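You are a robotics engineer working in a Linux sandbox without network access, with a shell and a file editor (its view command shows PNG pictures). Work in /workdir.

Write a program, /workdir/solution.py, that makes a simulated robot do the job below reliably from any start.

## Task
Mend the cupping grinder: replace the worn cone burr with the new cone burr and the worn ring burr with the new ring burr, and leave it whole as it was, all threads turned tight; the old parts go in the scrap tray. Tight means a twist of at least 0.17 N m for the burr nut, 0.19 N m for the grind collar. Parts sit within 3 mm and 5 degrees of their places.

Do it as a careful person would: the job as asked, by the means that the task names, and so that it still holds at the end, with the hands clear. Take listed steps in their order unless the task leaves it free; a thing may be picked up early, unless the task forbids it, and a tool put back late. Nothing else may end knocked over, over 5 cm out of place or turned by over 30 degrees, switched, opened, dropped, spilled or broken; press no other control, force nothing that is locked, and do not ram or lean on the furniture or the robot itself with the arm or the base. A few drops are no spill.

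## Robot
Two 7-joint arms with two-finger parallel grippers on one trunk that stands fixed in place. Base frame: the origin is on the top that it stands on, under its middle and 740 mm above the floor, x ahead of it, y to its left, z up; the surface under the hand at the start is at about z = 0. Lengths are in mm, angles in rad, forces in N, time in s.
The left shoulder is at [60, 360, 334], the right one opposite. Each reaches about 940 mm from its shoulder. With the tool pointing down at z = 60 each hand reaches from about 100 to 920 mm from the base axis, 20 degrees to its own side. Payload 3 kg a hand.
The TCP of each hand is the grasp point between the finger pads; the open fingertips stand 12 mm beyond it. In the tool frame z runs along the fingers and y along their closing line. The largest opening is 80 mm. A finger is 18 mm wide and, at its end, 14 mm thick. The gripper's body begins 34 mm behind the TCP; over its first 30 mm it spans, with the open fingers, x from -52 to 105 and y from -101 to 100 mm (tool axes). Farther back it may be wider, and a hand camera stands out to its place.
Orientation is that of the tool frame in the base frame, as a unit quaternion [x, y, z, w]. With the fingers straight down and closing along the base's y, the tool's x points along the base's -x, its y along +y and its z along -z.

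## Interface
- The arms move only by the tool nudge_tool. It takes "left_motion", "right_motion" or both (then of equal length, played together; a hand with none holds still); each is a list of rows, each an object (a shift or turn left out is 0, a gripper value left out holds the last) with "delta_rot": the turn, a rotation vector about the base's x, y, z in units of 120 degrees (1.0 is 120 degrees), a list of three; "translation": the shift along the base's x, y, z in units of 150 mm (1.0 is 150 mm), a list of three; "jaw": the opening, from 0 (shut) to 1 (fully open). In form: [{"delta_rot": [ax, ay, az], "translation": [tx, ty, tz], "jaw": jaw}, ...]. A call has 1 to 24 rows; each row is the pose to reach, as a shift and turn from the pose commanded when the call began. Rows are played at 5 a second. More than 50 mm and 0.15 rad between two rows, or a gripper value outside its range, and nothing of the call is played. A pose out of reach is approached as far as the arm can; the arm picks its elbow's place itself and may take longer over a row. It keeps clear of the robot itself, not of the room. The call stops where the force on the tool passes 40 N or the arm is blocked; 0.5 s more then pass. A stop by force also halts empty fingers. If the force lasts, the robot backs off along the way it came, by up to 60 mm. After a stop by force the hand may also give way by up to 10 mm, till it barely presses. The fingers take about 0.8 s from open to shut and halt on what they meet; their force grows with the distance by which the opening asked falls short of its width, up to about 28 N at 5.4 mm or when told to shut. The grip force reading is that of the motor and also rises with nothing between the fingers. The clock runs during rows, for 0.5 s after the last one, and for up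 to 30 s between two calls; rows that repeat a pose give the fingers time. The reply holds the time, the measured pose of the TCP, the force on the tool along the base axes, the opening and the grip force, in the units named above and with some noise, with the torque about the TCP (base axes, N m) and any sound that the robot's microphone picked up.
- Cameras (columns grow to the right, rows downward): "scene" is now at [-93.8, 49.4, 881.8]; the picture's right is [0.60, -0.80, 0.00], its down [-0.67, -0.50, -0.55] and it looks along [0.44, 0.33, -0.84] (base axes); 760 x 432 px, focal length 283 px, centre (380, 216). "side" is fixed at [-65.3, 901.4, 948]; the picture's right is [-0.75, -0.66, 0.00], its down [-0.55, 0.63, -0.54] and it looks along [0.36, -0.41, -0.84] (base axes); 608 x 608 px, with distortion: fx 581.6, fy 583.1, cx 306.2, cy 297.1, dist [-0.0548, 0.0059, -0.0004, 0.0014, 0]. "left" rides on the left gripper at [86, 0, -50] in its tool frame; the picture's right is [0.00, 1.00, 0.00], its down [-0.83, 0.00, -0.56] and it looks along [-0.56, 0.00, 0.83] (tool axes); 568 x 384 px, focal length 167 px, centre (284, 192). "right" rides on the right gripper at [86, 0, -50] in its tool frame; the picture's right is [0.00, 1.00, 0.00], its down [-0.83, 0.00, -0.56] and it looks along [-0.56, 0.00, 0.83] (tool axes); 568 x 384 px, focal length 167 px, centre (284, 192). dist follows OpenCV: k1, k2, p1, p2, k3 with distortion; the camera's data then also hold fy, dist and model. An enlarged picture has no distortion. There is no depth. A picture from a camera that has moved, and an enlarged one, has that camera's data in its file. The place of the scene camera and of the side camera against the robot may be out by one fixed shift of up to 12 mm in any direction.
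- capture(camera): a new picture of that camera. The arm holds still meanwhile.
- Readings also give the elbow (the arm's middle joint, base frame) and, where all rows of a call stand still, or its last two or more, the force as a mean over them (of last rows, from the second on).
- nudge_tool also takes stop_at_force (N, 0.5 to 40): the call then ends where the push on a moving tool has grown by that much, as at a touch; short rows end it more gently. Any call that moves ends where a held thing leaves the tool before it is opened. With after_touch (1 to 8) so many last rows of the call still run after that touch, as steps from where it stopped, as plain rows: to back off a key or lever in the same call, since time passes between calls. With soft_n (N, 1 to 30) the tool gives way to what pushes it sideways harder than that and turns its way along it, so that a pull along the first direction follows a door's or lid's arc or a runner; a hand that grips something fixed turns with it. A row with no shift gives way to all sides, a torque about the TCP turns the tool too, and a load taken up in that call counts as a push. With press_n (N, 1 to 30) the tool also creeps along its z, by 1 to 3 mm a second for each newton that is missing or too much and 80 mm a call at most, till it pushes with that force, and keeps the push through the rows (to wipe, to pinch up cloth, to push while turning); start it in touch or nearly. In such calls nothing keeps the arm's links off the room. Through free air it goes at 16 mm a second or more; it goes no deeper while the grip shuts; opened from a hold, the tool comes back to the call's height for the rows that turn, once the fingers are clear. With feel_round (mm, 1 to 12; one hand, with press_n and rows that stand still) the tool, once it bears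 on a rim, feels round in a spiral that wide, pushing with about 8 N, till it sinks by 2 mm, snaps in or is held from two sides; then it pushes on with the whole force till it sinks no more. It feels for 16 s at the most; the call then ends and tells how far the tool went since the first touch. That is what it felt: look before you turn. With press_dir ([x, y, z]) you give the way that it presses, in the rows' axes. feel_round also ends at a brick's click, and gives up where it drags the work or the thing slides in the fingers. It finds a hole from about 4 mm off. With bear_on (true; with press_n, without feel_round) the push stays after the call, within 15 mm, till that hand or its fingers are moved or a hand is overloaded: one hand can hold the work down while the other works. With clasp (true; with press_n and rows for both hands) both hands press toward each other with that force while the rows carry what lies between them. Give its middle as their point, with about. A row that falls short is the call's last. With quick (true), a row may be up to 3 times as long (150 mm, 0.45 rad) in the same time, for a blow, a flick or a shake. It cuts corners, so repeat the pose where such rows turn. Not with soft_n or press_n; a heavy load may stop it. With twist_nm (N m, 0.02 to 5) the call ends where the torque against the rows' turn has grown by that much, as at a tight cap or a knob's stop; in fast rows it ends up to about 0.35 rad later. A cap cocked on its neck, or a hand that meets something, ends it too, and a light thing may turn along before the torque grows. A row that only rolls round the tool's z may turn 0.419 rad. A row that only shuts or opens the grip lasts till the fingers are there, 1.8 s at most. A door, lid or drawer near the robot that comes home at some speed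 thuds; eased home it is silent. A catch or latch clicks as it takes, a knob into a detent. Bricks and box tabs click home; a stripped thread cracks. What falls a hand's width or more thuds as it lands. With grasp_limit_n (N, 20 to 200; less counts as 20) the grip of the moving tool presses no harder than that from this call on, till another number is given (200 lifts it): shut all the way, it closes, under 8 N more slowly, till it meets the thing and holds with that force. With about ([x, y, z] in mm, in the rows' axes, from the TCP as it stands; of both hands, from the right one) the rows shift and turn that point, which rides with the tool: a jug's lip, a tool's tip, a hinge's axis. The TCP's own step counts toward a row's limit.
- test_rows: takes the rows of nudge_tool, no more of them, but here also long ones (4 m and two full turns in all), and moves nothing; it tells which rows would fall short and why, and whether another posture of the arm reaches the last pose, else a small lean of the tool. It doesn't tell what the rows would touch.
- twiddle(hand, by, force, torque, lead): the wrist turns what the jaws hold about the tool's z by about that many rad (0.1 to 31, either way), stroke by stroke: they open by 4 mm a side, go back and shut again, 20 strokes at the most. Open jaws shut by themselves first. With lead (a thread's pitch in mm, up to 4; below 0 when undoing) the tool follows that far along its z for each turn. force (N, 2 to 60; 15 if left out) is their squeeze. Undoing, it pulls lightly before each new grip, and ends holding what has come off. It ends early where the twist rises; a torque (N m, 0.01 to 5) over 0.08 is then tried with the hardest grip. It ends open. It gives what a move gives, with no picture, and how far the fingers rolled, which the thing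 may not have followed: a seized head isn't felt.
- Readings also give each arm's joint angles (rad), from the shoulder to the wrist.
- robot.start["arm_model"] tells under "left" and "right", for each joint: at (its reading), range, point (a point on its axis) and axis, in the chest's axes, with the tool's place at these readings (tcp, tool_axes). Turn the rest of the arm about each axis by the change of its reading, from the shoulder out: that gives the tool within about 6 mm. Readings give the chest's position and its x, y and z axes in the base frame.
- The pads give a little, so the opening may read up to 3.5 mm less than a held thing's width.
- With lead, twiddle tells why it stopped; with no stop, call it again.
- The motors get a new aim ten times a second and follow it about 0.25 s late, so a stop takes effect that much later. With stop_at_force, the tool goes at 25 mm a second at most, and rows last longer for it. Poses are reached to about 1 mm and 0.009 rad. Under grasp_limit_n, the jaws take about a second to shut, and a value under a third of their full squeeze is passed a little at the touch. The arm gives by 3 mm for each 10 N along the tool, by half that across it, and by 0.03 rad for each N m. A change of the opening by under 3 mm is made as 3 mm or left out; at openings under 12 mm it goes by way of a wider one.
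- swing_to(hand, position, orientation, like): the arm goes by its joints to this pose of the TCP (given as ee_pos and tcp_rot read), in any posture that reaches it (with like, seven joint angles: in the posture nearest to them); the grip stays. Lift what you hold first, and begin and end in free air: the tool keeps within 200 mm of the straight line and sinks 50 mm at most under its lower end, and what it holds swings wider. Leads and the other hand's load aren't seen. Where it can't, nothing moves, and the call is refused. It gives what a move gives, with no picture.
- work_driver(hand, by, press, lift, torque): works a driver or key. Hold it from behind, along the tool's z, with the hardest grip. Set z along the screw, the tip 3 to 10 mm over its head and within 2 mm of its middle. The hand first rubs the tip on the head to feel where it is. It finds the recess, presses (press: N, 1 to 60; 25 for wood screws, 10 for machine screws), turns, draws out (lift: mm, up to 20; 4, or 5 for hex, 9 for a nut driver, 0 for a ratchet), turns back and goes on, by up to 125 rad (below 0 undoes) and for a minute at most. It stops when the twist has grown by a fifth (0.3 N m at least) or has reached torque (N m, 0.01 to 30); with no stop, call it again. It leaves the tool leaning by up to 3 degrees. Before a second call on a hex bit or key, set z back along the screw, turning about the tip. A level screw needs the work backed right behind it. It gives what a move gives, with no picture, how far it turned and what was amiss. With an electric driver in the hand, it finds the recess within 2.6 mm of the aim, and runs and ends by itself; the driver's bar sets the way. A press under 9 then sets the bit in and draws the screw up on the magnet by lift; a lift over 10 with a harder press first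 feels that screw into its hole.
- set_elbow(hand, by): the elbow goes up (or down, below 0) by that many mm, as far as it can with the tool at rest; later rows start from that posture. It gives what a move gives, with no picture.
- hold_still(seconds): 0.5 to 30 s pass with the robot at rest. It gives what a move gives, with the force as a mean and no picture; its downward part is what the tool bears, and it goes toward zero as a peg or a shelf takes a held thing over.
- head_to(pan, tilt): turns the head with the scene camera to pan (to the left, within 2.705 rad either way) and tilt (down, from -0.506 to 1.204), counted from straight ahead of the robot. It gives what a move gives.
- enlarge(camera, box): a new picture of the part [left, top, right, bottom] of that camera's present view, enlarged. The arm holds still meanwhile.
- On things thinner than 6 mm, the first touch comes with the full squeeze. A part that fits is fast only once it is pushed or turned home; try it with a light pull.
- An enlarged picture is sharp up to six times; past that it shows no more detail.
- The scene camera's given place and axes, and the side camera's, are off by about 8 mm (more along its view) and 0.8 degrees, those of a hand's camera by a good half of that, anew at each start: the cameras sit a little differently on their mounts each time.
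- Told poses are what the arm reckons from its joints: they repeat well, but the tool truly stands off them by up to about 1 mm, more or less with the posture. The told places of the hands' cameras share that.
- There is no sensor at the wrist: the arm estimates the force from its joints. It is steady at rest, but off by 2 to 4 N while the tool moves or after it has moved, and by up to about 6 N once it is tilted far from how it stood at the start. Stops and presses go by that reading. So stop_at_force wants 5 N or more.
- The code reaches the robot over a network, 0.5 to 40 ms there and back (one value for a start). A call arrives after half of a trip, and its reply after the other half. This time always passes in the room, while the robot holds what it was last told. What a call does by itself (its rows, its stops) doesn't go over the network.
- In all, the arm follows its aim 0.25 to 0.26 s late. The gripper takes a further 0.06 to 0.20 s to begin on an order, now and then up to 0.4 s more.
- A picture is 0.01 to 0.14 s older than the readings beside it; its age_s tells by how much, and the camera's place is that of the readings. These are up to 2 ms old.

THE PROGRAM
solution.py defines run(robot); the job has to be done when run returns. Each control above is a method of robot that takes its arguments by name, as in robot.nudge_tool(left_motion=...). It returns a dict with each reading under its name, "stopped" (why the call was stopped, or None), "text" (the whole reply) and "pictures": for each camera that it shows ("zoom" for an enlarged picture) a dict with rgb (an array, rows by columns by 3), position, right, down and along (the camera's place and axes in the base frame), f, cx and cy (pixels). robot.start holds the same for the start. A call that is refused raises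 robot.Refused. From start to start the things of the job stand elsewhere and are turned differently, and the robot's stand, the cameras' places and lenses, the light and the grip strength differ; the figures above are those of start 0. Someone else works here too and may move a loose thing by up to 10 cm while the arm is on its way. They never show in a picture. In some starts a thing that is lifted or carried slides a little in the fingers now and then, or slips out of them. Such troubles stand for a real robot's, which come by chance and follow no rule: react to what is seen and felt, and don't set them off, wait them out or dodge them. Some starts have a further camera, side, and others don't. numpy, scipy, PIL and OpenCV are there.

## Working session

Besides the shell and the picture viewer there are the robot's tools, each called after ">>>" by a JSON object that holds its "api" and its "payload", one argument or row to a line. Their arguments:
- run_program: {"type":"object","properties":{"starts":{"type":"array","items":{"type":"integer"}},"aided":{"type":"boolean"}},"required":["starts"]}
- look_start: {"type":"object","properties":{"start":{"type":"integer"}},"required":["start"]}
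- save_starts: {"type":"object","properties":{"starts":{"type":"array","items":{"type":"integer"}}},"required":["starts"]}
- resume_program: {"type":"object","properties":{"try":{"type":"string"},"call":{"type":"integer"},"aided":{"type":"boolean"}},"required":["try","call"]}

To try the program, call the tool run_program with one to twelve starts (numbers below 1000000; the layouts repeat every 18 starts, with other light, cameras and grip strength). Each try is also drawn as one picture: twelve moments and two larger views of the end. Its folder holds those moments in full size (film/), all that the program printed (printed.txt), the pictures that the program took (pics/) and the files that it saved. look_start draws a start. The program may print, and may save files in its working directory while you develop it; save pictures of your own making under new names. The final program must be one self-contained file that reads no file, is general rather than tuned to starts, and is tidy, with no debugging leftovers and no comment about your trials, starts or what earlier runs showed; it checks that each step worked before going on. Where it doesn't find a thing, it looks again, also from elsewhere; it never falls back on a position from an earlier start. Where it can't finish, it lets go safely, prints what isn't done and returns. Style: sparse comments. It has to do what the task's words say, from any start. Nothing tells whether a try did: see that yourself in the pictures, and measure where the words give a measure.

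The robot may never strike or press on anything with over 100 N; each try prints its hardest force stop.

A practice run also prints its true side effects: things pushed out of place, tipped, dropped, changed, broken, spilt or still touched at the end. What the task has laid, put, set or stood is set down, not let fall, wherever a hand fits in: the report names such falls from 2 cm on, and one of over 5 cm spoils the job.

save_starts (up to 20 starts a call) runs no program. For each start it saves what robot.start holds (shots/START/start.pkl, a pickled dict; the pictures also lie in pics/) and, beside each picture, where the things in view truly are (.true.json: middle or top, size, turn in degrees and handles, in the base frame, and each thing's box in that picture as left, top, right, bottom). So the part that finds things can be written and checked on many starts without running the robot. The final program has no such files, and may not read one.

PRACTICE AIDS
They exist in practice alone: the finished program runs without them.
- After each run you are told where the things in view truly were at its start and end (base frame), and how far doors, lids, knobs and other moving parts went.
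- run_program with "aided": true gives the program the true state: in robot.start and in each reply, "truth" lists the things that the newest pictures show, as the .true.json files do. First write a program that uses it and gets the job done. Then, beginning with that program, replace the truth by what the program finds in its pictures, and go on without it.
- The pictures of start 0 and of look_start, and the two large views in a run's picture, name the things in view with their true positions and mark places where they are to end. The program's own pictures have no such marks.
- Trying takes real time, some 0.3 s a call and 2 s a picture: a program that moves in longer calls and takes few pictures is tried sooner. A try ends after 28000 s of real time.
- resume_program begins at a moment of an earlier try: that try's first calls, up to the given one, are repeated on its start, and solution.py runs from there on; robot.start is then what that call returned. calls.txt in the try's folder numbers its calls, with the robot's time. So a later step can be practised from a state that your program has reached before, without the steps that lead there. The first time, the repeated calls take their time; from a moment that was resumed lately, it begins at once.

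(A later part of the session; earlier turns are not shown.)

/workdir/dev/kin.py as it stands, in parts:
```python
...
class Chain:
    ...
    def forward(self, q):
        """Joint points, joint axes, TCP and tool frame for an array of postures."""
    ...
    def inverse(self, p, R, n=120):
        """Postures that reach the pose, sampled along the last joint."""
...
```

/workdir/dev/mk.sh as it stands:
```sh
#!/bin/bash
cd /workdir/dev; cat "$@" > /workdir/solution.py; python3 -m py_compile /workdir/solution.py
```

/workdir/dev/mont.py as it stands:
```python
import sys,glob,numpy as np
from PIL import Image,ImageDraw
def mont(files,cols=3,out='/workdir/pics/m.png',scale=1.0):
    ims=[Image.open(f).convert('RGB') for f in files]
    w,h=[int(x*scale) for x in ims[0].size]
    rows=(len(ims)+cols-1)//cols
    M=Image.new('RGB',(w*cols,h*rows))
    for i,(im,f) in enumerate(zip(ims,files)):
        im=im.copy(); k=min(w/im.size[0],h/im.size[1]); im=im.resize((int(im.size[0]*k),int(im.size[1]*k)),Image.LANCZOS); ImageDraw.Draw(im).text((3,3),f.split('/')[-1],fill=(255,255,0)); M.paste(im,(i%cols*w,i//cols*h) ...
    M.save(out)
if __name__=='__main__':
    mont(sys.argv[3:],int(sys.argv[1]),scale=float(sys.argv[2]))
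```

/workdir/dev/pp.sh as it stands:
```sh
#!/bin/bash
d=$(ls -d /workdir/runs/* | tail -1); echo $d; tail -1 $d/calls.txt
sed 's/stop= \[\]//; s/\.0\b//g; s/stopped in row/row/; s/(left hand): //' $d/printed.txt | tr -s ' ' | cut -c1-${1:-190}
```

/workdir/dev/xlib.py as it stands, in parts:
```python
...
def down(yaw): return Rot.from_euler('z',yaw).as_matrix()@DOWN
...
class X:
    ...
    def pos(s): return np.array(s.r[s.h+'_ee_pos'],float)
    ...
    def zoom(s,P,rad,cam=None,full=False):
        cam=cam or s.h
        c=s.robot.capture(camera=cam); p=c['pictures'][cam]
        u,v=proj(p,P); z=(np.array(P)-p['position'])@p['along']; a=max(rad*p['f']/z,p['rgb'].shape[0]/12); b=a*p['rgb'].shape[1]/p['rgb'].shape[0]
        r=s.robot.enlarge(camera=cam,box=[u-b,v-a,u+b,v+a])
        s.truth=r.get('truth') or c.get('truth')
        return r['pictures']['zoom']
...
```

>>> {"api": "run_program", "payload": {
  "starts": [11,4,13,16],
  "aided": true
}}

```text
start 11: the program crashed; ended at 8 s after 6 calls; force stops 0; side effects: none; picture: runs/011_start11/film.png
truly, at the start (base frame, mm): new cone burr middle [313.0, 520.0, 11.0], turned 172.0 degrees; new ring burr middle [97.0, 481.0, 11.0], turned -171.0 degrees; bean hopper middle [356.0, 200.0, 196.0], turned -90.0 degrees; hopper lid middle [356.0, 200.0, 245.0], turned -90.0 degrees; grind collar middle [356.0, 200.0, 144.0], turned -90.0 degrees; scrap tray top [414.0, -77.0, 4.0], turned -92.0 degrees; grinder leaflet middle [600.0, 121.0, 133.0], turned -92.0 degrees
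truly, at the end (base frame, mm): new cone burr middle [313.0, 520.0, 11.0], turned 172.0 degrees; new ring burr middle [97.0, 481.0, 11.0], turned -171.0 degrees; bean hopper middle [356.0, 200.0, 196.0], turned -90.0 degrees; hopper lid middle [356.0, 200.0, 245.0], turned -90.0 degrees; grind collar middle [356.0, 200.0, 144.0], turned -90.0 degrees; scrap tray top [414.0, -77.0, 4.0], turned -92.0 degrees; grinder leaflet middle [600.0, 121.0, 133.0], turned -92.0 degrees; scrap tray middle [414.0, -77.0, 11.0], turned -92.0 degrees
dq [-1.82 -0.83 -0.09  0.68 -0.01  0.15 -0.92] dt 3.6 err [ 0.01  0.   -0.01 -0.   -0.    0.    0.  ] [-0.09 -0.1  -0.1 ] None
dq [ 1.14  0.12  0.11  0.13  0.05 -0.25  1.23] dt 2.5 err [-0.01  0.    0.01 -0.    0.    0.   -0.  ] [-0.2 -0.3 -0.4] None
Traceback (most recent call last):
  File "solution.py", line 198, in run
    x.zoom(x.pos()+[0,0,100],170,cam='side')
    ~~~~~~^^^^^^^^^^^^^^^^^^^^^^^^^^^^^^^^^^
  File "solution.py", line 123, in zoom
    r=s.robot.enlarge(camera=cam,box=[u-b,v-a,u+b,v+a])
Refused: -48.30747665407188 is not a number from 0 to 608

start 4: the program crashed; ended at 8 s after 6 calls; force stops 0; side effects: none; picture: runs/011_start4/film.png
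truly, at the start (base frame, mm): new cone burr middle [454.0, 126.0, 11.0], turned -130.0 degrees; new ring burr middle [311.0, 246.0, 11.0], turned 123.0 degrees; bean hopper middle [356.0, 100.0, 196.0], turned -90.0 degrees; hopper lid middle [356.0, 100.0, 245.0], turned -90.0 degrees; grind collar middle [356.0, 100.0, 144.0], turned -90.0 degrees; scrap tray top [342.0, -199.0, 4.0], turned -114.0 degrees
truly, at the end (base frame, mm): new cone burr middle [454.0, 126.0, 11.0], turned -130.0 degrees; new ring burr middle [311.0, 246.0, 11.0], turned 123.0 degrees; bean hopper middle [356.0, 100.0, 196.0], turned -90.0 degrees; hopper lid middle [356.0, 100.0, 245.0], turned -90.0 degrees; grind collar middle [356.0, 100.0, 144.0], turned -90.0 degrees; scrap tray top [342.0, -199.0, 4.0], turned -114.0 degrees; scrap tray middle [342.0, -199.0, 11.0], turned -114.0 degrees
dq [-1.49 -0.69 -0.11  0.59 -0.03  0.1  -0.6 ] dt 3.1 err [ 0.01 -0.   -0.01 -0.   -0.    0.    0.  ] [ 0.1 -0.1  0.4] None
dq [ 0.87  0.15  0.09  0.01  0.02 -0.17  0.94] dt 2.2 err [-0.03 -0.    0.03  0.    0.01 -0.   -0.  ] [-0.4 -0.2 -0.4] None
Traceback (most recent call last):
  File "solution.py", line 198, in run
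    x.zoom(x.pos()+[0,0,100],170,cam='side')
    ~~~~~~^^^^^^^^^^^^^^^^^^^^^^^^^^^^^^^^^^
  File "solution.py", line 123, in zoom
    r=s.robot.enlarge(camera=cam,box=[u-b,v-a,u+b,v+a])
Refused: -41.73044345109011 is not a number from 0 to 608

start 13: the program crashed; ended at 8 s after 6 calls; force stops 0; side effects: none; picture: runs/011_start13/film.png
truly, at the start (base frame, mm): new cone burr middle [304.0, 398.0, 11.0], turned 86.0 degrees; new ring burr middle [72.0, 114.0, 11.0], turned -14.0 degrees; bean hopper middle [256.0, 50.0, 196.0], turned -90.0 degrees; hopper lid middle [256.0, 50.0, 245.0], turned -90.0 degrees; grind collar middle [256.0, 50.0, 144.0], turned -90.0 degrees; scrap tray top [137.0, -220.0, 4.0], turned -63.0 degrees; grinder leaflet middle [444.0, 40.0, 133.0], turned -87.0 degrees
truly, at the end (base frame, mm): new cone burr middle [304.0, 398.0, 11.0], turned 86.0 degrees; new ring burr middle [72.0, 114.0, 11.0], turned -14.0 degrees; bean hopper middle [256.0, 50.0, 196.0], turned -90.0 degrees; hopper lid middle [256.0, 50.0, 245.0], turned -90.0 degrees; grind collar middle [256.0, 50.0, 144.0], turned -90.0 degrees; scrap tray top [137.0, -220.0, 4.0], turned -63.0 degrees; grinder leaflet middle [444.0, 40.0, 133.0], turned -87.0 degrees; scrap tray middle [137.0, -220.0, 11.0], turned -63.0 degrees
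dq [-1.56 -0.99 -0.09  0.97  0.01  0.03 -0.65] dt 3.2 err [ 0.01 -0.   -0.01  0.   -0.01 -0.    0.01] [-0.4 -0.3  0.2] None
dq [ 1.17  0.34  0.07 -0.1   0.05 -0.23  1.22] dt 2.6 err [-0.04  0.    0.04 -0.    0.01  0.   -0.  ] [ 0.01 -0.2  -0.2 ] None
Traceback (most recent call last):
  File "solution.py", line 198, in run
    x.zoom(x.pos()+[0,0,100],170,cam='side')
    ~~~~~~^^^^^^^^^^^^^^^^^^^^^^^^^^^^^^^^^^
  File "solution.py", line 123, in zoom
    r=s.robot.enlarge(camera=cam,box=[u-b,v-a,u+b,v+a])
Refused: -49.23523231054739 is not a number from 0 to 608

start 16: the program crashed; ended at 8 s after 6 calls; force stops 0; side effects: none; picture: runs/011_start16/film.png
truly, at the start (base frame, mm): new cone burr middle [49.0, 661.0, 11.0], turned -1.0 degrees; new ring burr middle [374.0, 550.0, 11.0], turned -20.0 degrees; bean hopper middle [306.0, 350.0, 196.0], turned -90.0 degrees; hopper lid middle [306.0, 350.0, 245.0], turned -90.0 degrees; grind collar middle [306.0, 350.0, 144.0], turned -90.0 degrees; scrap tray top [249.0, 144.0, 4.0], turned -101.0 degrees; grinder leaflet middle [512.0, 256.0, 133.0], turned -99.0 degrees
truly, at the end (base frame, mm): new cone burr middle [49.0, 661.0, 11.0], turned -1.0 degrees; new ring burr middle [374.0, 550.0, 11.0], turned -20.0 degrees; bean hopper middle [306.0, 350.0, 196.0], turned -90.0 degrees; hopper lid middle [306.0, 350.0, 245.0], turned -90.0 degrees; grind collar middle [306.0, 350.0, 144.0], turned -90.0 degrees; scrap tray top [249.0, 144.0, 4.0], turned -101.0 degrees; grinder leaflet middle [512.0, 256.0, 133.0], turned -99.0 degrees; scrap tray middle [249.0, 144.0, 11.0], turned -101.0 degrees
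dq [-1.75 -1.02 -0.1   0.83  0.01  0.19 -0.85] dt 3.5 err [ 0.02 -0.   -0.01  0.   -0.01 -0.    0.01] [ 0.01 -0.19  0.1 ] None
dq [ 1.06 -0.2   0.04  0.27  0.02 -0.07  1.09] dt 2.4 err [-0.02 -0.    0.02  0.    0.01 -0.   -0.01] [-0.31 -0.11 -0.4 ] None
Traceback (most recent call last):
  File "solution.py", line 198, in run
    x.zoom(x.pos()+[0,0,100],170,cam='side')
    ~~~~~~^^^^^^^^^^^^^^^^^^^^^^^^^^^^^^^^^^
  File "solution.py", line 123, in zoom
    r=s.robot.enlarge(camera=cam,box=[u-b,v-a,u+b,v+a])
Refused: -26.493649683739022 is not a number from 0 to 608
```

```bash
cd /workdir; ls runs; python3 dev/mont.py 3 0.9 $(ls runs/*_start13/pics/*zoom.png) $(ls runs/*_start11/pics/*zoom.png)
```

```text
002_start7
003_start7
004_start7
006_start7
007_start7
008_start7
009_start7
010_start7
011_start11
011_start13
011_start16
011_start4ls: cannot access 'runs/*_start13/pics/*zoom.png': No such file or directory
ls: cannot access 'runs/*_start11/pics/*zoom.png': No such file or directory
Traceback (most recent call last):
  File "/workdir/dev/mont.py", line 12, in <module>
    mont(sys.argv[3:],int(sys.argv[1]),scale=float(sys.argv[2]))
    ~~~~^^^^^^^^^^^^^^^^^^^^^^^^^^^^^^^^^^^^^^^^^^^^^^^^^^^^^^^^
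  File "/workdir/dev/mont.py", line 5, in mont
    w,h=[int(x*scale) for x in ims[0].size]
                               ~~~^^^
IndexError: list index out of range
```

View /workdir/pics/m.png

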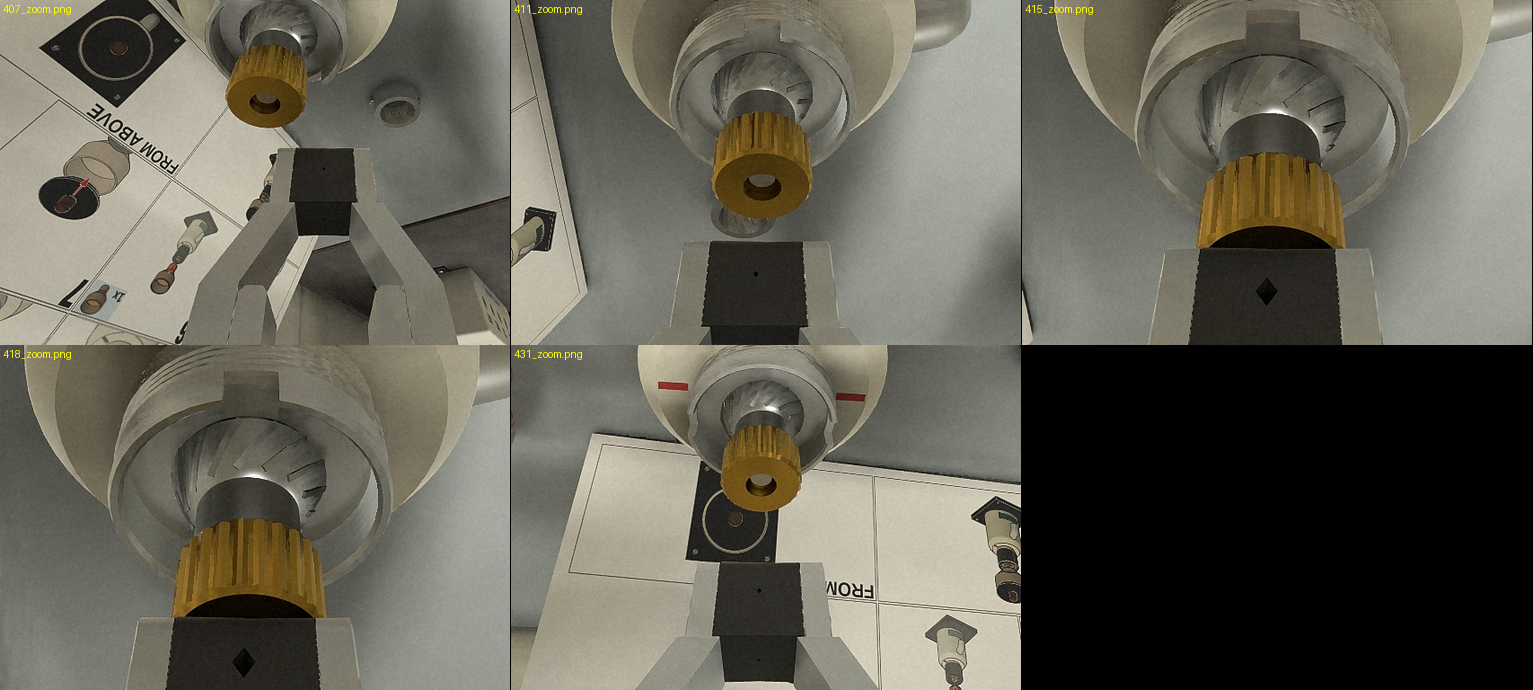

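```bash
cd /workdir/dev; python3 - <<'EOF'
s=open('xlib.py').read()
s=s.replace("        r=s.robot.enlarge(camera=cam,box=[u-b,v-a,u+b,v+a])","        H,W=p['rgb'].shape[:2]; a=min(a,H/2); b=min(b,W/2); u=np.clip(u,b,W-b); v=np.clip(v,a,H-a)\n        r=s.robot.enlarge(camera=cam,box=[max(0,u-b),max(0,v-a),min(W,u+b),min(H,v+a)])")
open('xlib.py','w').write(s)
EOF
cat > e7.py <<'EOF'
import time
def run(robot):
    t0=time.time(); s=robot.start
    ch={h:Chain(s['arm_model'][h],np.array(s['chest position'])) for h in('left','right')}
    G=np.array([t for t in s['truth'] if t['name']=='grind collar'][0]['centre'])*[1,1,0]
    def swing(x,q,show=False):
        _,_,p,R=ch[x.h].forward(q); t=x.r['time']; q0=np.array(x.r[x.h+'_joint angles'])
        try: x.r=robot.swing_to(hand=x.h,position=list(p[0]),orientation=list(Rot.from_matrix(R[0]).as_quat()),like=list(q))
        except robot.Refused as e: print('refused',e); return
        if show: print('dq',q-q0,'dt %.1f'%(x.r['time']-t),'err',np.array(x.r[x.h+'_joint angles'])-q,x.pos()-p[0],x.r['stopped'])
    def best(h,p,R):
        c=ch[h]; q=c.inverse(np.array(p,float),R); return q[np.argmin(abs(q[:,4])+abs(q[:,2]))]
    r=X(robot,'right'); x=X(robot)
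    q=best('left',[300,200,400],down(0)); swing(x,q)
    Rr=Rot.from_euler('x',np.radians(90)).as_matrix()@down(np.pi/2); Rr=Rot.from_euler('x',np.radians(-34)).as_matrix()@Rr
    c=ch['right']; qs=c.inverse(np.array([300,-230,490.]),Rr); swing(r,qs[np.argmin(abs(qs-c.q0).sum(1))])
    for y in (0,np.pi/2):
        swing(x,best('left',[300,200,400],down(y)),y>0); p=r.zoom(x.pos()+[0,0,130],190); print(p['position'],p['along'],p['f'],p['cx'],p['cy'])
    print(robot.head_to(pan=0.3,tilt=1.1).keys())
    print(robot.test_rows(left_motion=[dict(translation=[0,0,-2.])]))
    print('real',t0%1000,time.time()%1000)
EOF
./mk.sh kin.py xlib.py e7.py
```

```text
(no output)
```

>>> {"api": "run_program", "payload": {
  "starts": [9,10,6],
  "aided": true
}}

```text
start 9: the program ran to its end; ended at 12 s after 12 calls; force stops 0; side effects: none; picture: runs/012_start9/film.png
truly, at the start (base frame, mm): new cone burr middle [235.0, 125.0, 11.0], turned -164.0 degrees; new ring burr middle [402.0, 294.0, 11.0], turned -27.0 degrees; bean hopper middle [356.0, 0.0, 196.0], turned -90.0 degrees; hopper lid middle [356.0, 0.0, 245.0], turned -90.0 degrees; grind collar middle [356.0, 0.0, 144.0], turned -90.0 degrees; scrap tray top [284.0, -196.0, 4.0], turned -91.0 degrees; grinder leaflet middle [579.0, -66.0, 133.0], turned -85.0 degrees
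truly, at the end (base frame, mm): new cone burr middle [235.0, 125.0, 11.0], turned -164.0 degrees; new ring burr middle [402.0, 294.0, 11.0], turned -27.0 degrees; bean hopper middle [356.0, 0.0, 196.0], turned -90.0 degrees; hopper lid middle [356.0, 0.0, 245.0], turned -90.0 degrees; grind collar middle [356.0, 0.0, 144.0], turned -90.0 degrees; scrap tray top [284.0, -196.0, 4.0], turned -91.0 degrees
[ 299.9 -319.6  447.8] [-0.  1.  0.] 524.6 285.4 109.9
dq [-0.12 -0.01  0.09  0.    0.07  0.    1.49] dt 2.7 err [-0.01 -0.    0.01  0.    0.01  0.   -0.01] [-0.   0.1 -0.1] None
[ 299.9 -319.6  447.8] [-0.  1.  0.] 525.2 285.4 110.1
dict_keys(['stopped', 'text', 'time', 'left_ee_pos', 'left_tcp_rot', 'left_contact_force', 'left_torque', 'left_opening', 'left_grip_force', 'left_joint angles', 'left_elbow', 'right_ee_pos', 'right_tcp_rot', 'right_contact_force', 'right_torque', 'right_opening', 'right_grip_force', 'right_joint angles', 'right_elbow', 'chest position', 'chest axes', 'head pan, tilt', 'truth', 'pictures'])
{'stopped': None, 'text': 'every row is in reach', 'every row is in reach': '', 'truth': [{'name': 'new cone burr', 'centre': [235.0, 125.0, 11.0], 'size': [28.0, 28.0, 22.0], 'yaw': -164.0, 'tilt': 0, 'foot_top_z': [0.0, 22.0]}, {'name': 'new ring burr', 'centre': [402.0, 294.0, 11.0], 'size': [50.0, 43.0, 22.0], 'yaw': -27.0, 'tilt': 0, 'foot_top_z': [0.0, 22.0]}, {'name': 'bean hopper', 'centre': [356.0, 0.0, 196.0], 'size': [88.0, 88.0, 84.0], 'yaw': -90.0, 'tilt': 0, 'foot_top_z': [154.0, 238.0]}, {'name': 'hopper lid', 'centre': [356.0, 0.0, 245.0], 'size': [92.0, 92.0, 28.0], 'yaw': -90.0, 'tilt': 0, 'foot_top_z': [231.0, 259.0]}, {'name': 'grind collar', 'centre': [356.0, 0.0, 144.0], 'size': [58.0, 58.0, 41.0], 'yaw': -90.0, 'tilt': 0, 'foot_top_z':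 [123.0, 164.0]}, {'name': 'scrap tray', 'top': [284.0, -196.0, 4.0], 'size': [124.0, 94.0], 'yaw': -91.0}], 'pictures': {}}
real 261.17305874824524 272.3211829662323

start 10: the program ran to its end; ended at 13 s after 12 calls; force stops 0; side effects: none; picture: runs/012_start10/film.png
truly, at the start (base frame, mm): new cone burr middle [365.0, 124.0, 11.0], turned -67.0 degrees; new ring burr middle [230.0, 135.0, 11.0], turned -27.0 degrees; bean hopper middle [356.0, 0.0, 196.0], turned -90.0 degrees; hopper lid middle [356.0, 0.0, 245.0], turned -90.0 degrees; grind collar middle [356.0, 0.0, 144.0], turned -90.0 degrees; scrap tray top [330.0, -184.0, 4.0], turned -67.0 degrees; grinder leaflet middle [579.0, 53.0, 133.0], turned -79.0 degrees
truly, at the end (base frame, mm): new cone burr middle [365.0, 124.0, 11.0], turned -67.0 degrees; new ring burr middle [230.0, 135.0, 11.0], turned -27.0 degrees; bean hopper middle [356.0, 0.0, 196.0], turned -90.0 degrees; hopper lid middle [356.0, 0.0, 245.0], turned -90.0 degrees; grind collar middle [356.0, 0.0, 144.0], turned -90.0 degrees; scrap tray top [330.0, -184.0, 4.0], turned -67.0 degrees; grinder leaflet middle [579.0, 53.0, 133.0], turned -79.0 degrees
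[ 299.1 -320.8  447.1] [0. 1. 0.] 526.7 283.4 110.0
dq [-0.12 -0.    0.09 -0.    0.07  0.    1.49] dt 2.7 err [-0.01 -0.    0.01  0.    0.01  0.   -0.  ] [-0.4 -0.   0. ] None
[ 299.1 -320.7  447.1] [0. 1. 0.] 526.4 283.5 110.1
dict_keys(['stopped', 'text', 'time', 'left_ee_pos', 'left_tcp_rot', 'left_contact_force', 'left_torque', 'left_opening', 'left_grip_force', 'left_joint angles', 'left_elbow', 'right_ee_pos', 'right_tcp_rot', 'right_contact_force', 'right_torque', 'right_opening', 'right_grip_force', 'right_joint angles', 'right_elbow', 'chest position', 'chest axes', 'head pan, tilt', 'truth', 'pictures'])
{'stopped': None, 'text': 'every row is in reach', 'every row is in reach': '', 'truth': [{'name': 'new cone burr', 'centre': [365.0, 124.0, 11.0], 'size': [28.0, 28.0, 22.0], 'yaw': -67.0, 'tilt': 0, 'foot_top_z': [0.0, 22.0]}, {'name': 'new ring burr', 'centre': [230.0, 135.0, 11.0], 'size': [50.0, 43.0, 22.0], 'yaw': -27.0, 'tilt': 0, 'foot_top_z': [0.0, 22.0]}, {'name': 'bean hopper', 'centre': [356.0, 0.0, 196.0], 'size': [88.0, 88.0, 84.0], 'yaw': -90.0, 'tilt': 0, 'foot_top_z': [154.0, 238.0]}, {'name': 'hopper lid', 'centre': [356.0, 0.0, 245.0], 'size': [92.0, 92.0, 28.0], 'yaw': -90.0, 'tilt': 0, 'foot_top_z': [231.0, 259.0]}, {'name': 'grind collar', 'centre': [356.0, 0.0, 144.0], 'size': [58.0, 58.0, 41.0], 'yaw': -90.0, 'tilt': 0, 'foot_top_z': [123.0, 164.0]}, {'name': 'scrap tray', 'top': [330.0, -184.0, 4.0], 'size': [124.0, 94.0], 'yaw': -67.0}, {'name': 'grinder leaflet', 'centre': [579.0, 53.0, 133.0], 'size': [420.0, 193.0, 265.0], 'yaw': -79.0, 'tilt': 0, 'foot_top_z': [0.0, 265.0]}], 'pictures': {}}
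real 260.959269285202 273.53492641448975

start 6: the program ran to its end; ended at 12 s after 12 calls; force stops 0; side effects: none; picture: runs/012_start6/film.png
truly, at the start (base frame, mm): new cone burr middle [250.0, 151.0, 11.0], turned -173.0 degrees; new ring burr middle [405.0, 105.0, 11.0], turned -103.0 degrees; bean hopper middle [356.0, 0.0, 196.0], turned -90.0 degrees; hopper lid middle [356.0, 0.0, 245.0], turned -90.0 degrees; grind collar middle [356.0, 0.0, 144.0], turned -90.0 degrees; scrap tray top [219.0, -202.0, 4.0], turned -69.0 degrees; grinder leaflet middle [586.0, 26.0, 133.0], turned -97.0 degrees
truly, at the end (base frame, mm): new cone burr middle [250.0, 151.0, 11.0], turned -173.0 degrees; new ring burr middle [405.0, 105.0, 11.0], turned -103.0 degrees; bean hopper middle [356.0, 0.0, 196.0], turned -90.0 degrees; hopper lid middle [356.0, 0.0, 245.0], turned -90.0 degrees; grind collar middle [356.0, 0.0, 144.0], turned -90.0 degrees; scrap tray top [219.0, -202.0, 4.0], turned -69.0 degrees
[ 299.6 -320.2  447.1] [-0.  1.  0.] 525.8 284.5 109.9
dq [-0.12 -0.01  0.09  0.    0.07 -0.    1.49] dt 2.8 err [-0.01 -0.    0.01 -0.    0.01  0.   -0.  ] [-0.4 -0.3 -0. ] None
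[ 299.6 -320.2  447.1] [-0.  1.  0.] 525.8 284.2 110.2
dict_keys(['stopped', 'text', 'time', 'left_ee_pos', 'left_tcp_rot', 'left_contact_force', 'left_torque', 'left_opening', 'left_grip_force', 'left_joint angles', 'left_elbow', 'right_ee_pos', 'right_tcp_rot', 'right_contact_force', 'right_torque', 'right_opening', 'right_grip_force', 'right_joint angles', 'right_elbow', 'chest position', 'chest axes', 'head pan, tilt', 'truth', 'pictures'])
{'stopped': None, 'text': 'every row is in reach', 'every row is in reach': '', 'truth': [{'name': 'new cone burr', 'centre': [250.0, 151.0, 11.0], 'size': [28.0, 28.0, 22.0], 'yaw': -173.0, 'tilt': 0, 'foot_top_z': [0.0, 22.0]}, {'name': 'new ring burr', 'centre': [405.0, 105.0, 11.0], 'size': [50.0, 43.0, 22.0], 'yaw': -103.0, 'tilt': 0, 'foot_top_z': [0.0, 22.0]}, {'name': 'bean hopper', 'centre': [356.0, 0.0, 196.0], 'size': [88.0, 88.0, 84.0], 'yaw': -90.0, 'tilt': 0, 'foot_top_z': [154.0, 238.0]}, {'name': 'hopper lid', 'centre': [356.0, 0.0, 245.0], 'size': [92.0, 92.0, 28.0], 'yaw': -90.0, 'tilt': 0, 'foot_top_z': [231.0, 259.0]}, {'name': 'grind collar', 'centre': [356.0, 0.0, 144.0], 'size': [58.0, 58.0, 41.0], 'yaw': -90.0, 'tilt': 0, 'foot_top_z': [123.0, 164.0]}, {'name': 'scrap tray', 'top': [219.0, -202.0, 4.0], 'size': [124.0, 94.0], 'yaw': -69.0}], 'pictures': {}}
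real 260.5078456401825 272.01418375968933
```

```bash
cd /workdir; python3 dev/mont.py 2 1.5 $(ls runs/*_start9/pics/*zoom.png)
```

```text
(no output)
```

View /workdir/pics/m.png

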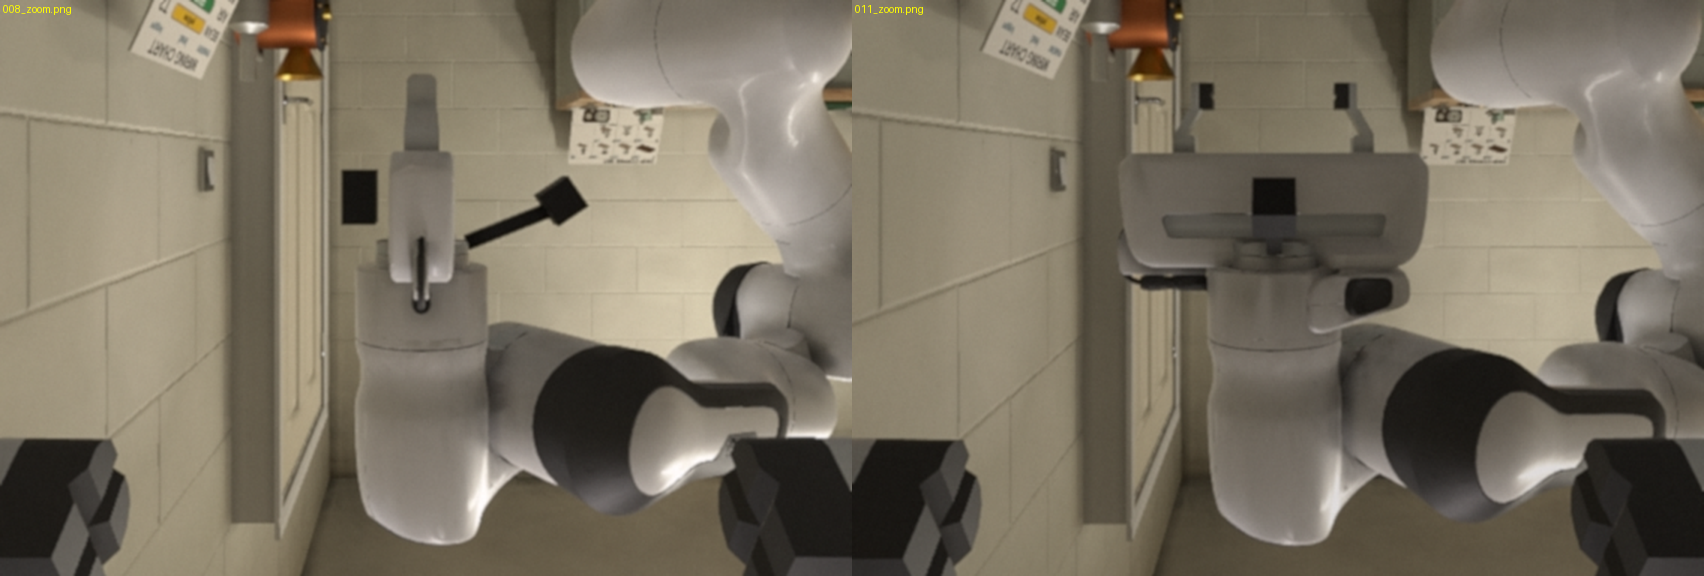

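```bash
cd /workdir/dev; cat > v0.py <<'EOF'
import numpy as np, cv2, json, glob
from PIL import Image
from scipy.optimize import least_squares
from scipy.spatial.transform import Rotation as Rot
np.set_printoptions(precision=2, suppress=True, linewidth=160)
def load(f):
    j=json.load(open(f[:-4]+'.json')); j={k:(np.array(v) if isinstance(v,list) else v) for k,v in j.items()}; j['rgb']=np.array(Image.open(f).convert('RGB')); return j
def cam(p,m):
    R=np.array([p['right'],p['down'],p['along']]).T; R=Rot.from_matrix(R).as_matrix()
    return p['position']+R@m[:3], R@Rot.from_rotvec(m[3:6]/100).as_matrix()
def pr(p,m,X):
    c,R=cam(p,m); d=(X-c)@R; return d[...,:2]/d[...,2:]*p['f']+[p['cx']-.5,p['cy']-.5]
def circ(c,r,z,a): return np.stack([c[0]+r*np.cos(a),c[1]+r*np.sin(a),z+0*a],-1)
def edges(p,m,c,r,z,k):
    a=np.linspace(0,2*np.pi,120,endpoint=False); u=pr(p,m,circ(c,r,z,a)); t=pr(p,m,circ(c,r,z,a+.01))-u; n=t[:,::-1]*[1,-1]; n/=np.linalg.norm(n,axis=1)[:,None]
    s=np.arange(-k,k+.1,.5); P=(u[:,None]+s[None,:,None]*n[:,None]).astype(np.float32)
    im=cv2.GaussianBlur(p['rgb'].astype(np.float32),(0,0),1); v=cv2.remap(im,P[...,0],P[...,1],cv2.INTER_LINEAR,borderValue=(np.nan,)*3)
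    g=np.nan_to_num(np.linalg.norm(np.gradient(v,axis=1),axis=2)); i=g.argmax(1); ok=(g.max(1)>2.0)&(i>0)&(i<len(s)-1)
    return a[ok],P[np.arange(120),i][ok],n[ok]
EOF
cat > t_dim.py <<'EOF'
from v0 import *
R='/workdir/runs/'
nut=[R+'003_start7/pics/044_zoom.png',R+'004_start7/pics/080_zoom.png',R+'004_start7/pics/086_zoom.png']+[R+f'007_start7/pics/{n}_zoom.png' for n in ('072','144','148','154','171')]+[R+f'010_start7/pics/{n}_zoom.png' for n in ('407','411','431')]
P=[load(f) for f in nut]
m=np.zeros(6); obs=[]
for p in P:
    x=p['rgb'].astype(float); y=((x[...,0]>100)&(x[...,0]>2.2*x[...,2])&(x[...,1]>.55*x[...,0])).astype(np.uint8)
    y=cv2.morphologyEx(y,cv2.MORPH_CLOSE,np.ones((3,3)))
    cs,h=cv2.findContours(y,cv2.RETR_CCOMP,cv2.CHAIN_APPROX_NONE); u0=pr(p,m,np.array([356,100,165.]))
    c=[cv2.fitEllipse(c) for c,hh in zip(cs,h[0]) if hh[3]>=0 and len(c)>25]; c=max(c,key=lambda e:min(e[1])); obs.append(c[0])
f=lambda v:np.concatenate([pr(p,v,np.array([356+v[6],100+v[7],165.]))-o for p,o in zip(P,obs)]+[v[:3]*.05,v[3:6]*.5,v[6:]])
s=least_squares(f,np.zeros(8),loss='soft_l1'); m=s.x[:6]; print(s.x,f(s.x)[:22]); np.save('m7.npy',m)
def fit(files,c,circles,fixc=False):
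    P=[load(R+f) for f in files]; v=np.array(list(c)+[x for k in circles for x in k],float); v0=v.copy()
    for k in (7,4,2.5,2):
        E=[[edges(p,m,v[:2],v[2+2*j],v[3+2*j],k) for j in range(len(circles))] for p in P]
        f=lambda v:np.concatenate([((pr(p,m,circ(v[:2],v[2+2*j],v[3+2*j],a))-u)*n).sum(1) for p,e in zip(P,E) for j,(a,u,n) in enumerate(e)]+[(v-v0)*np.r_[[30*fixc]*2,[0,.3]*len(circles)]])
        v=least_squares(f,v,loss='cauchy').x
    print(files[0],v,np.median(abs(f(v))))
    return P,v
fit(['003_start7/pics/005_zoom.png','003_start7/pics/010_zoom.png'],(371,287),[(21.5,22),(16.5,22)])
fit(['003_start7/pics/014_zoom.png'],(353,357),[(8.6,22),(4.2,22)])
fit([f[len(R):] for f in nut[1:]],356+s.x[6:]-[0,256],[(10.5,165),(4.2,165)])
fit(['003_start7/pics/021_zoom.png'],(356,100),[(46,241),(10,259)],True)
fit(['003_start7/pics/044_zoom.png'],(356,100),[(44,238),(41.5,238)],True)
fit(['004_start7/pics/080_zoom.png','004_start7/pics/086_zoom.png','007_start7/pics/072_zoom.png'],(356,100),[(28.3,164),(21.5,164),(19.5,162)],True)
fit(['007_start7/pics/144_zoom.png','007_start7/pics/148_zoom.png'],(356,100),[(21.5,151),(16.5,151)],True)
# gridded pictures: side profile through the axis
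def grid(f,c,rs,zs,ang=np.pi/2,k=2):
    p=load(R+f); im=cv2.resize((255*(p['rgb']/255)**.6).astype(np.uint8),None,fx=k,fy=k,interpolation=cv2.INTER_CUBIC)
    for r,z in zip(rs,zs):
        for u in pr(p,m,circ(c,r,z,np.linspace(0,2*np.pi,60))): cv2.circle(im,tuple(np.round((u+.5)*k-.5).astype(int)),1,(0,255,0),-1)
    return im
ims=[grid('003_start7/pics/010_zoom.png',(371,287),[21.5,21.5,16.5,13],[0,22,22,12]),grid('003_start7/pics/014_zoom.png',(353,357),[14,14,8.6,8.6,4.2],[0,1.5,11,22,22]),grid('003_start7/pics/021_zoom.png',(356,100),[46,46,11,11,10],[238,241,241,258,259]),
 grid('007_start7/pics/138_zoom.png',(313,-120),[28.5,28.5,21.5,19.5],[0,41,41,39]),grid('003_start7/pics/044_zoom.png',(356,100),[44,41.5,44,16,18.5],[238,238,210,184,154]),grid('008_start7/pics/296_zoom.png',(356,100),[24,22.3,22.3,4,2.8],[140,140,129,129,161])]
Image.fromarray(np.vstack([np.hstack(ims[:3]),np.hstack(ims[3:])])).resize((2100,947),Image.LANCZOS).save('../pics/m.png')
EOF
python3 t_dim.py
```

```text
Traceback (most recent call last):
  File "/workdir/dev/t_dim.py", line 10, in <module>
    c=[cv2.fitEllipse(c) for c,hh in zip(cs,h[0]) if hh[3]>=0 and len(c)>25]; c=max(c,key=lambda e:min(e[1])); obs.append(c[0])
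                                                                                ~~~^^^^^^^^^^^^^^^^^^^^^^^^^^
ValueError: max() iterable argument is empty
```

View /workdir/pics/m.png

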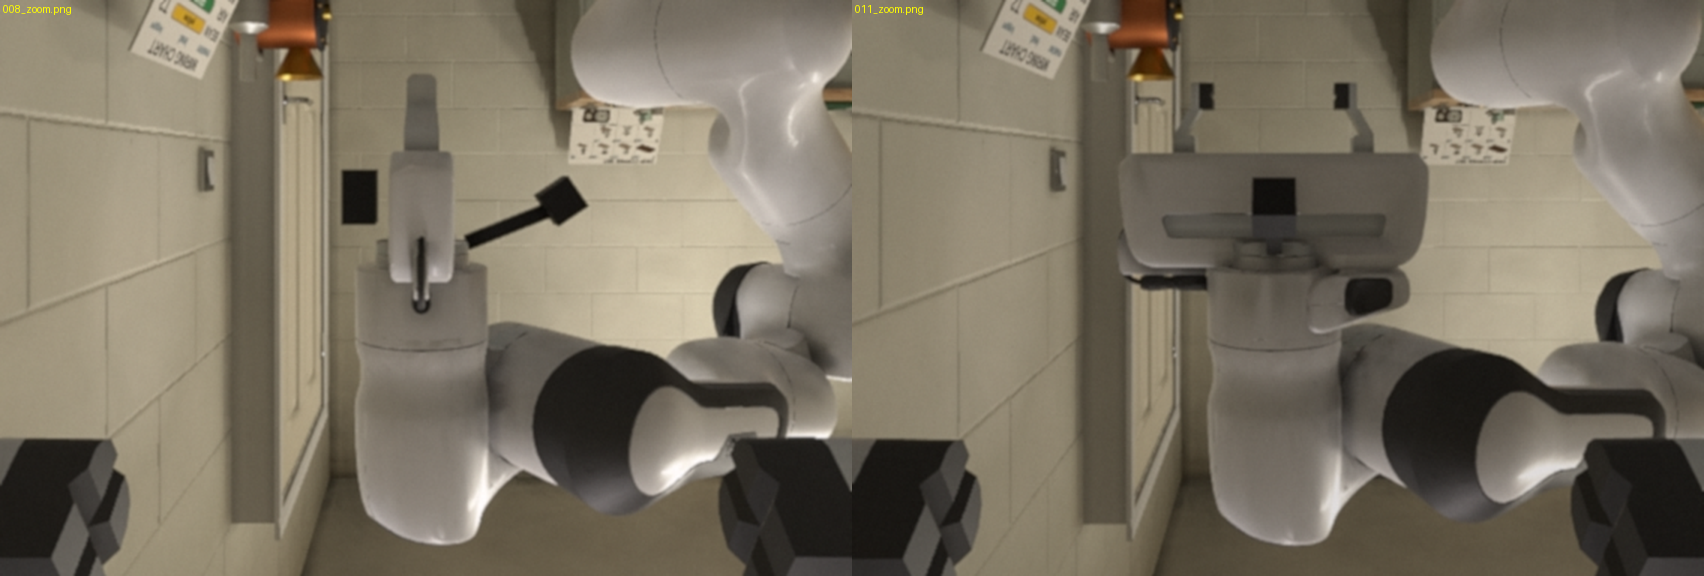

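```bash
cd /workdir/dev; python3 - <<'EOF'
s=open('t_dim.py').read()
a=s.index("for p in P:\n"); b=s.index("f=lambda v:np.concatenate([pr(p,v")
s=s[:a]+"obs=np.array([(280,129),(276,234),(274,262),(275,302),(273,302),(279,336),(280,338),(273,303),(294,114),(279,207),(279,156)],float)\n"+s[b:]
s=s.replace("np.save('m7.npy',m)","""
v=np.r_[s.x,10.5,4.2]
for k in (6,4,2.5):
    E=[[edges(p,v[:6],v[6:8]+[356,100],r,165,k) for r in v[8:]] for p in P]
    f=lambda v:np.concatenate([((pr(p,v[:6],circ(v[6:8]+[356,100],v[8+j],165,a))-u)*n).sum(1) for p,e in zip(P,E) for j,(a,u,n) in enumerate(e)]+[v[:3]*.3,v[3:6]*3])
    s=least_squares(f,v,loss='cauchy'); v=s.x; print(v,np.median(abs(f(v))))
m=v[:6]; s.x=v[:8]; np.save('m7.npy',m)""")
open('t_dim.py','w').write(s)
EOF
python3 t_dim.py
```

```text
[ 2.57 -1.55  3.51  0.52 -0.65  1.03 -0.9   0.17] [ 0.04  0.69  0.23 -2.04  1.66 -0.17 -2.68  1.14  0.56  1.11 -0.31 -0.1  -0.6   0.06 -0.12 -0.42  0.76  0.14  1.28 -0.27 -0.9  -0.8 ]
[ 3.09 -1.32  3.44  0.86 -0.85  1.44 -1.01  0.33 10.59  4.3 ] 0.622607382478126
[ 3.09 -1.34  3.45  0.83 -0.86  1.41 -1.    0.32 10.58  4.31] 0.5158119543321378
[ 2.97 -1.51  3.41  0.73 -0.81  1.26 -0.98  0.25 10.59  4.31] 0.48803863775324846
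003_start7/pics/005_zoom.png [369.7  287.01  21.95  22.47  16.88  22.49] 0.4877142900748004
003_start7/pics/014_zoom.png [352.21 356.55   9.02  22.     4.33  22.  ] 0.01116697060996812
004_start7/pics/080_zoom.png [355.02 100.23  10.58 165.02   4.32 165.  ] 0.4960907193333787
003_start7/pics/021_zoom.png [356.   100.26  46.46 239.61  11.22 256.07] 0.05325226481816098
003_start7/pics/044_zoom.png [356.    99.74  45.25 237.29  42.11 240.16] 0.2366508564007291
004_start7/pics/080_zoom.png [355.4  100.14  28.68 164.15  22.04 164.14  20.38 162.7 ] 0.44547951053210744
007_start7/pics/144_zoom.png [354.91 100.39  21.89 150.79  16.91 150.76] 0.4707056587277378
```

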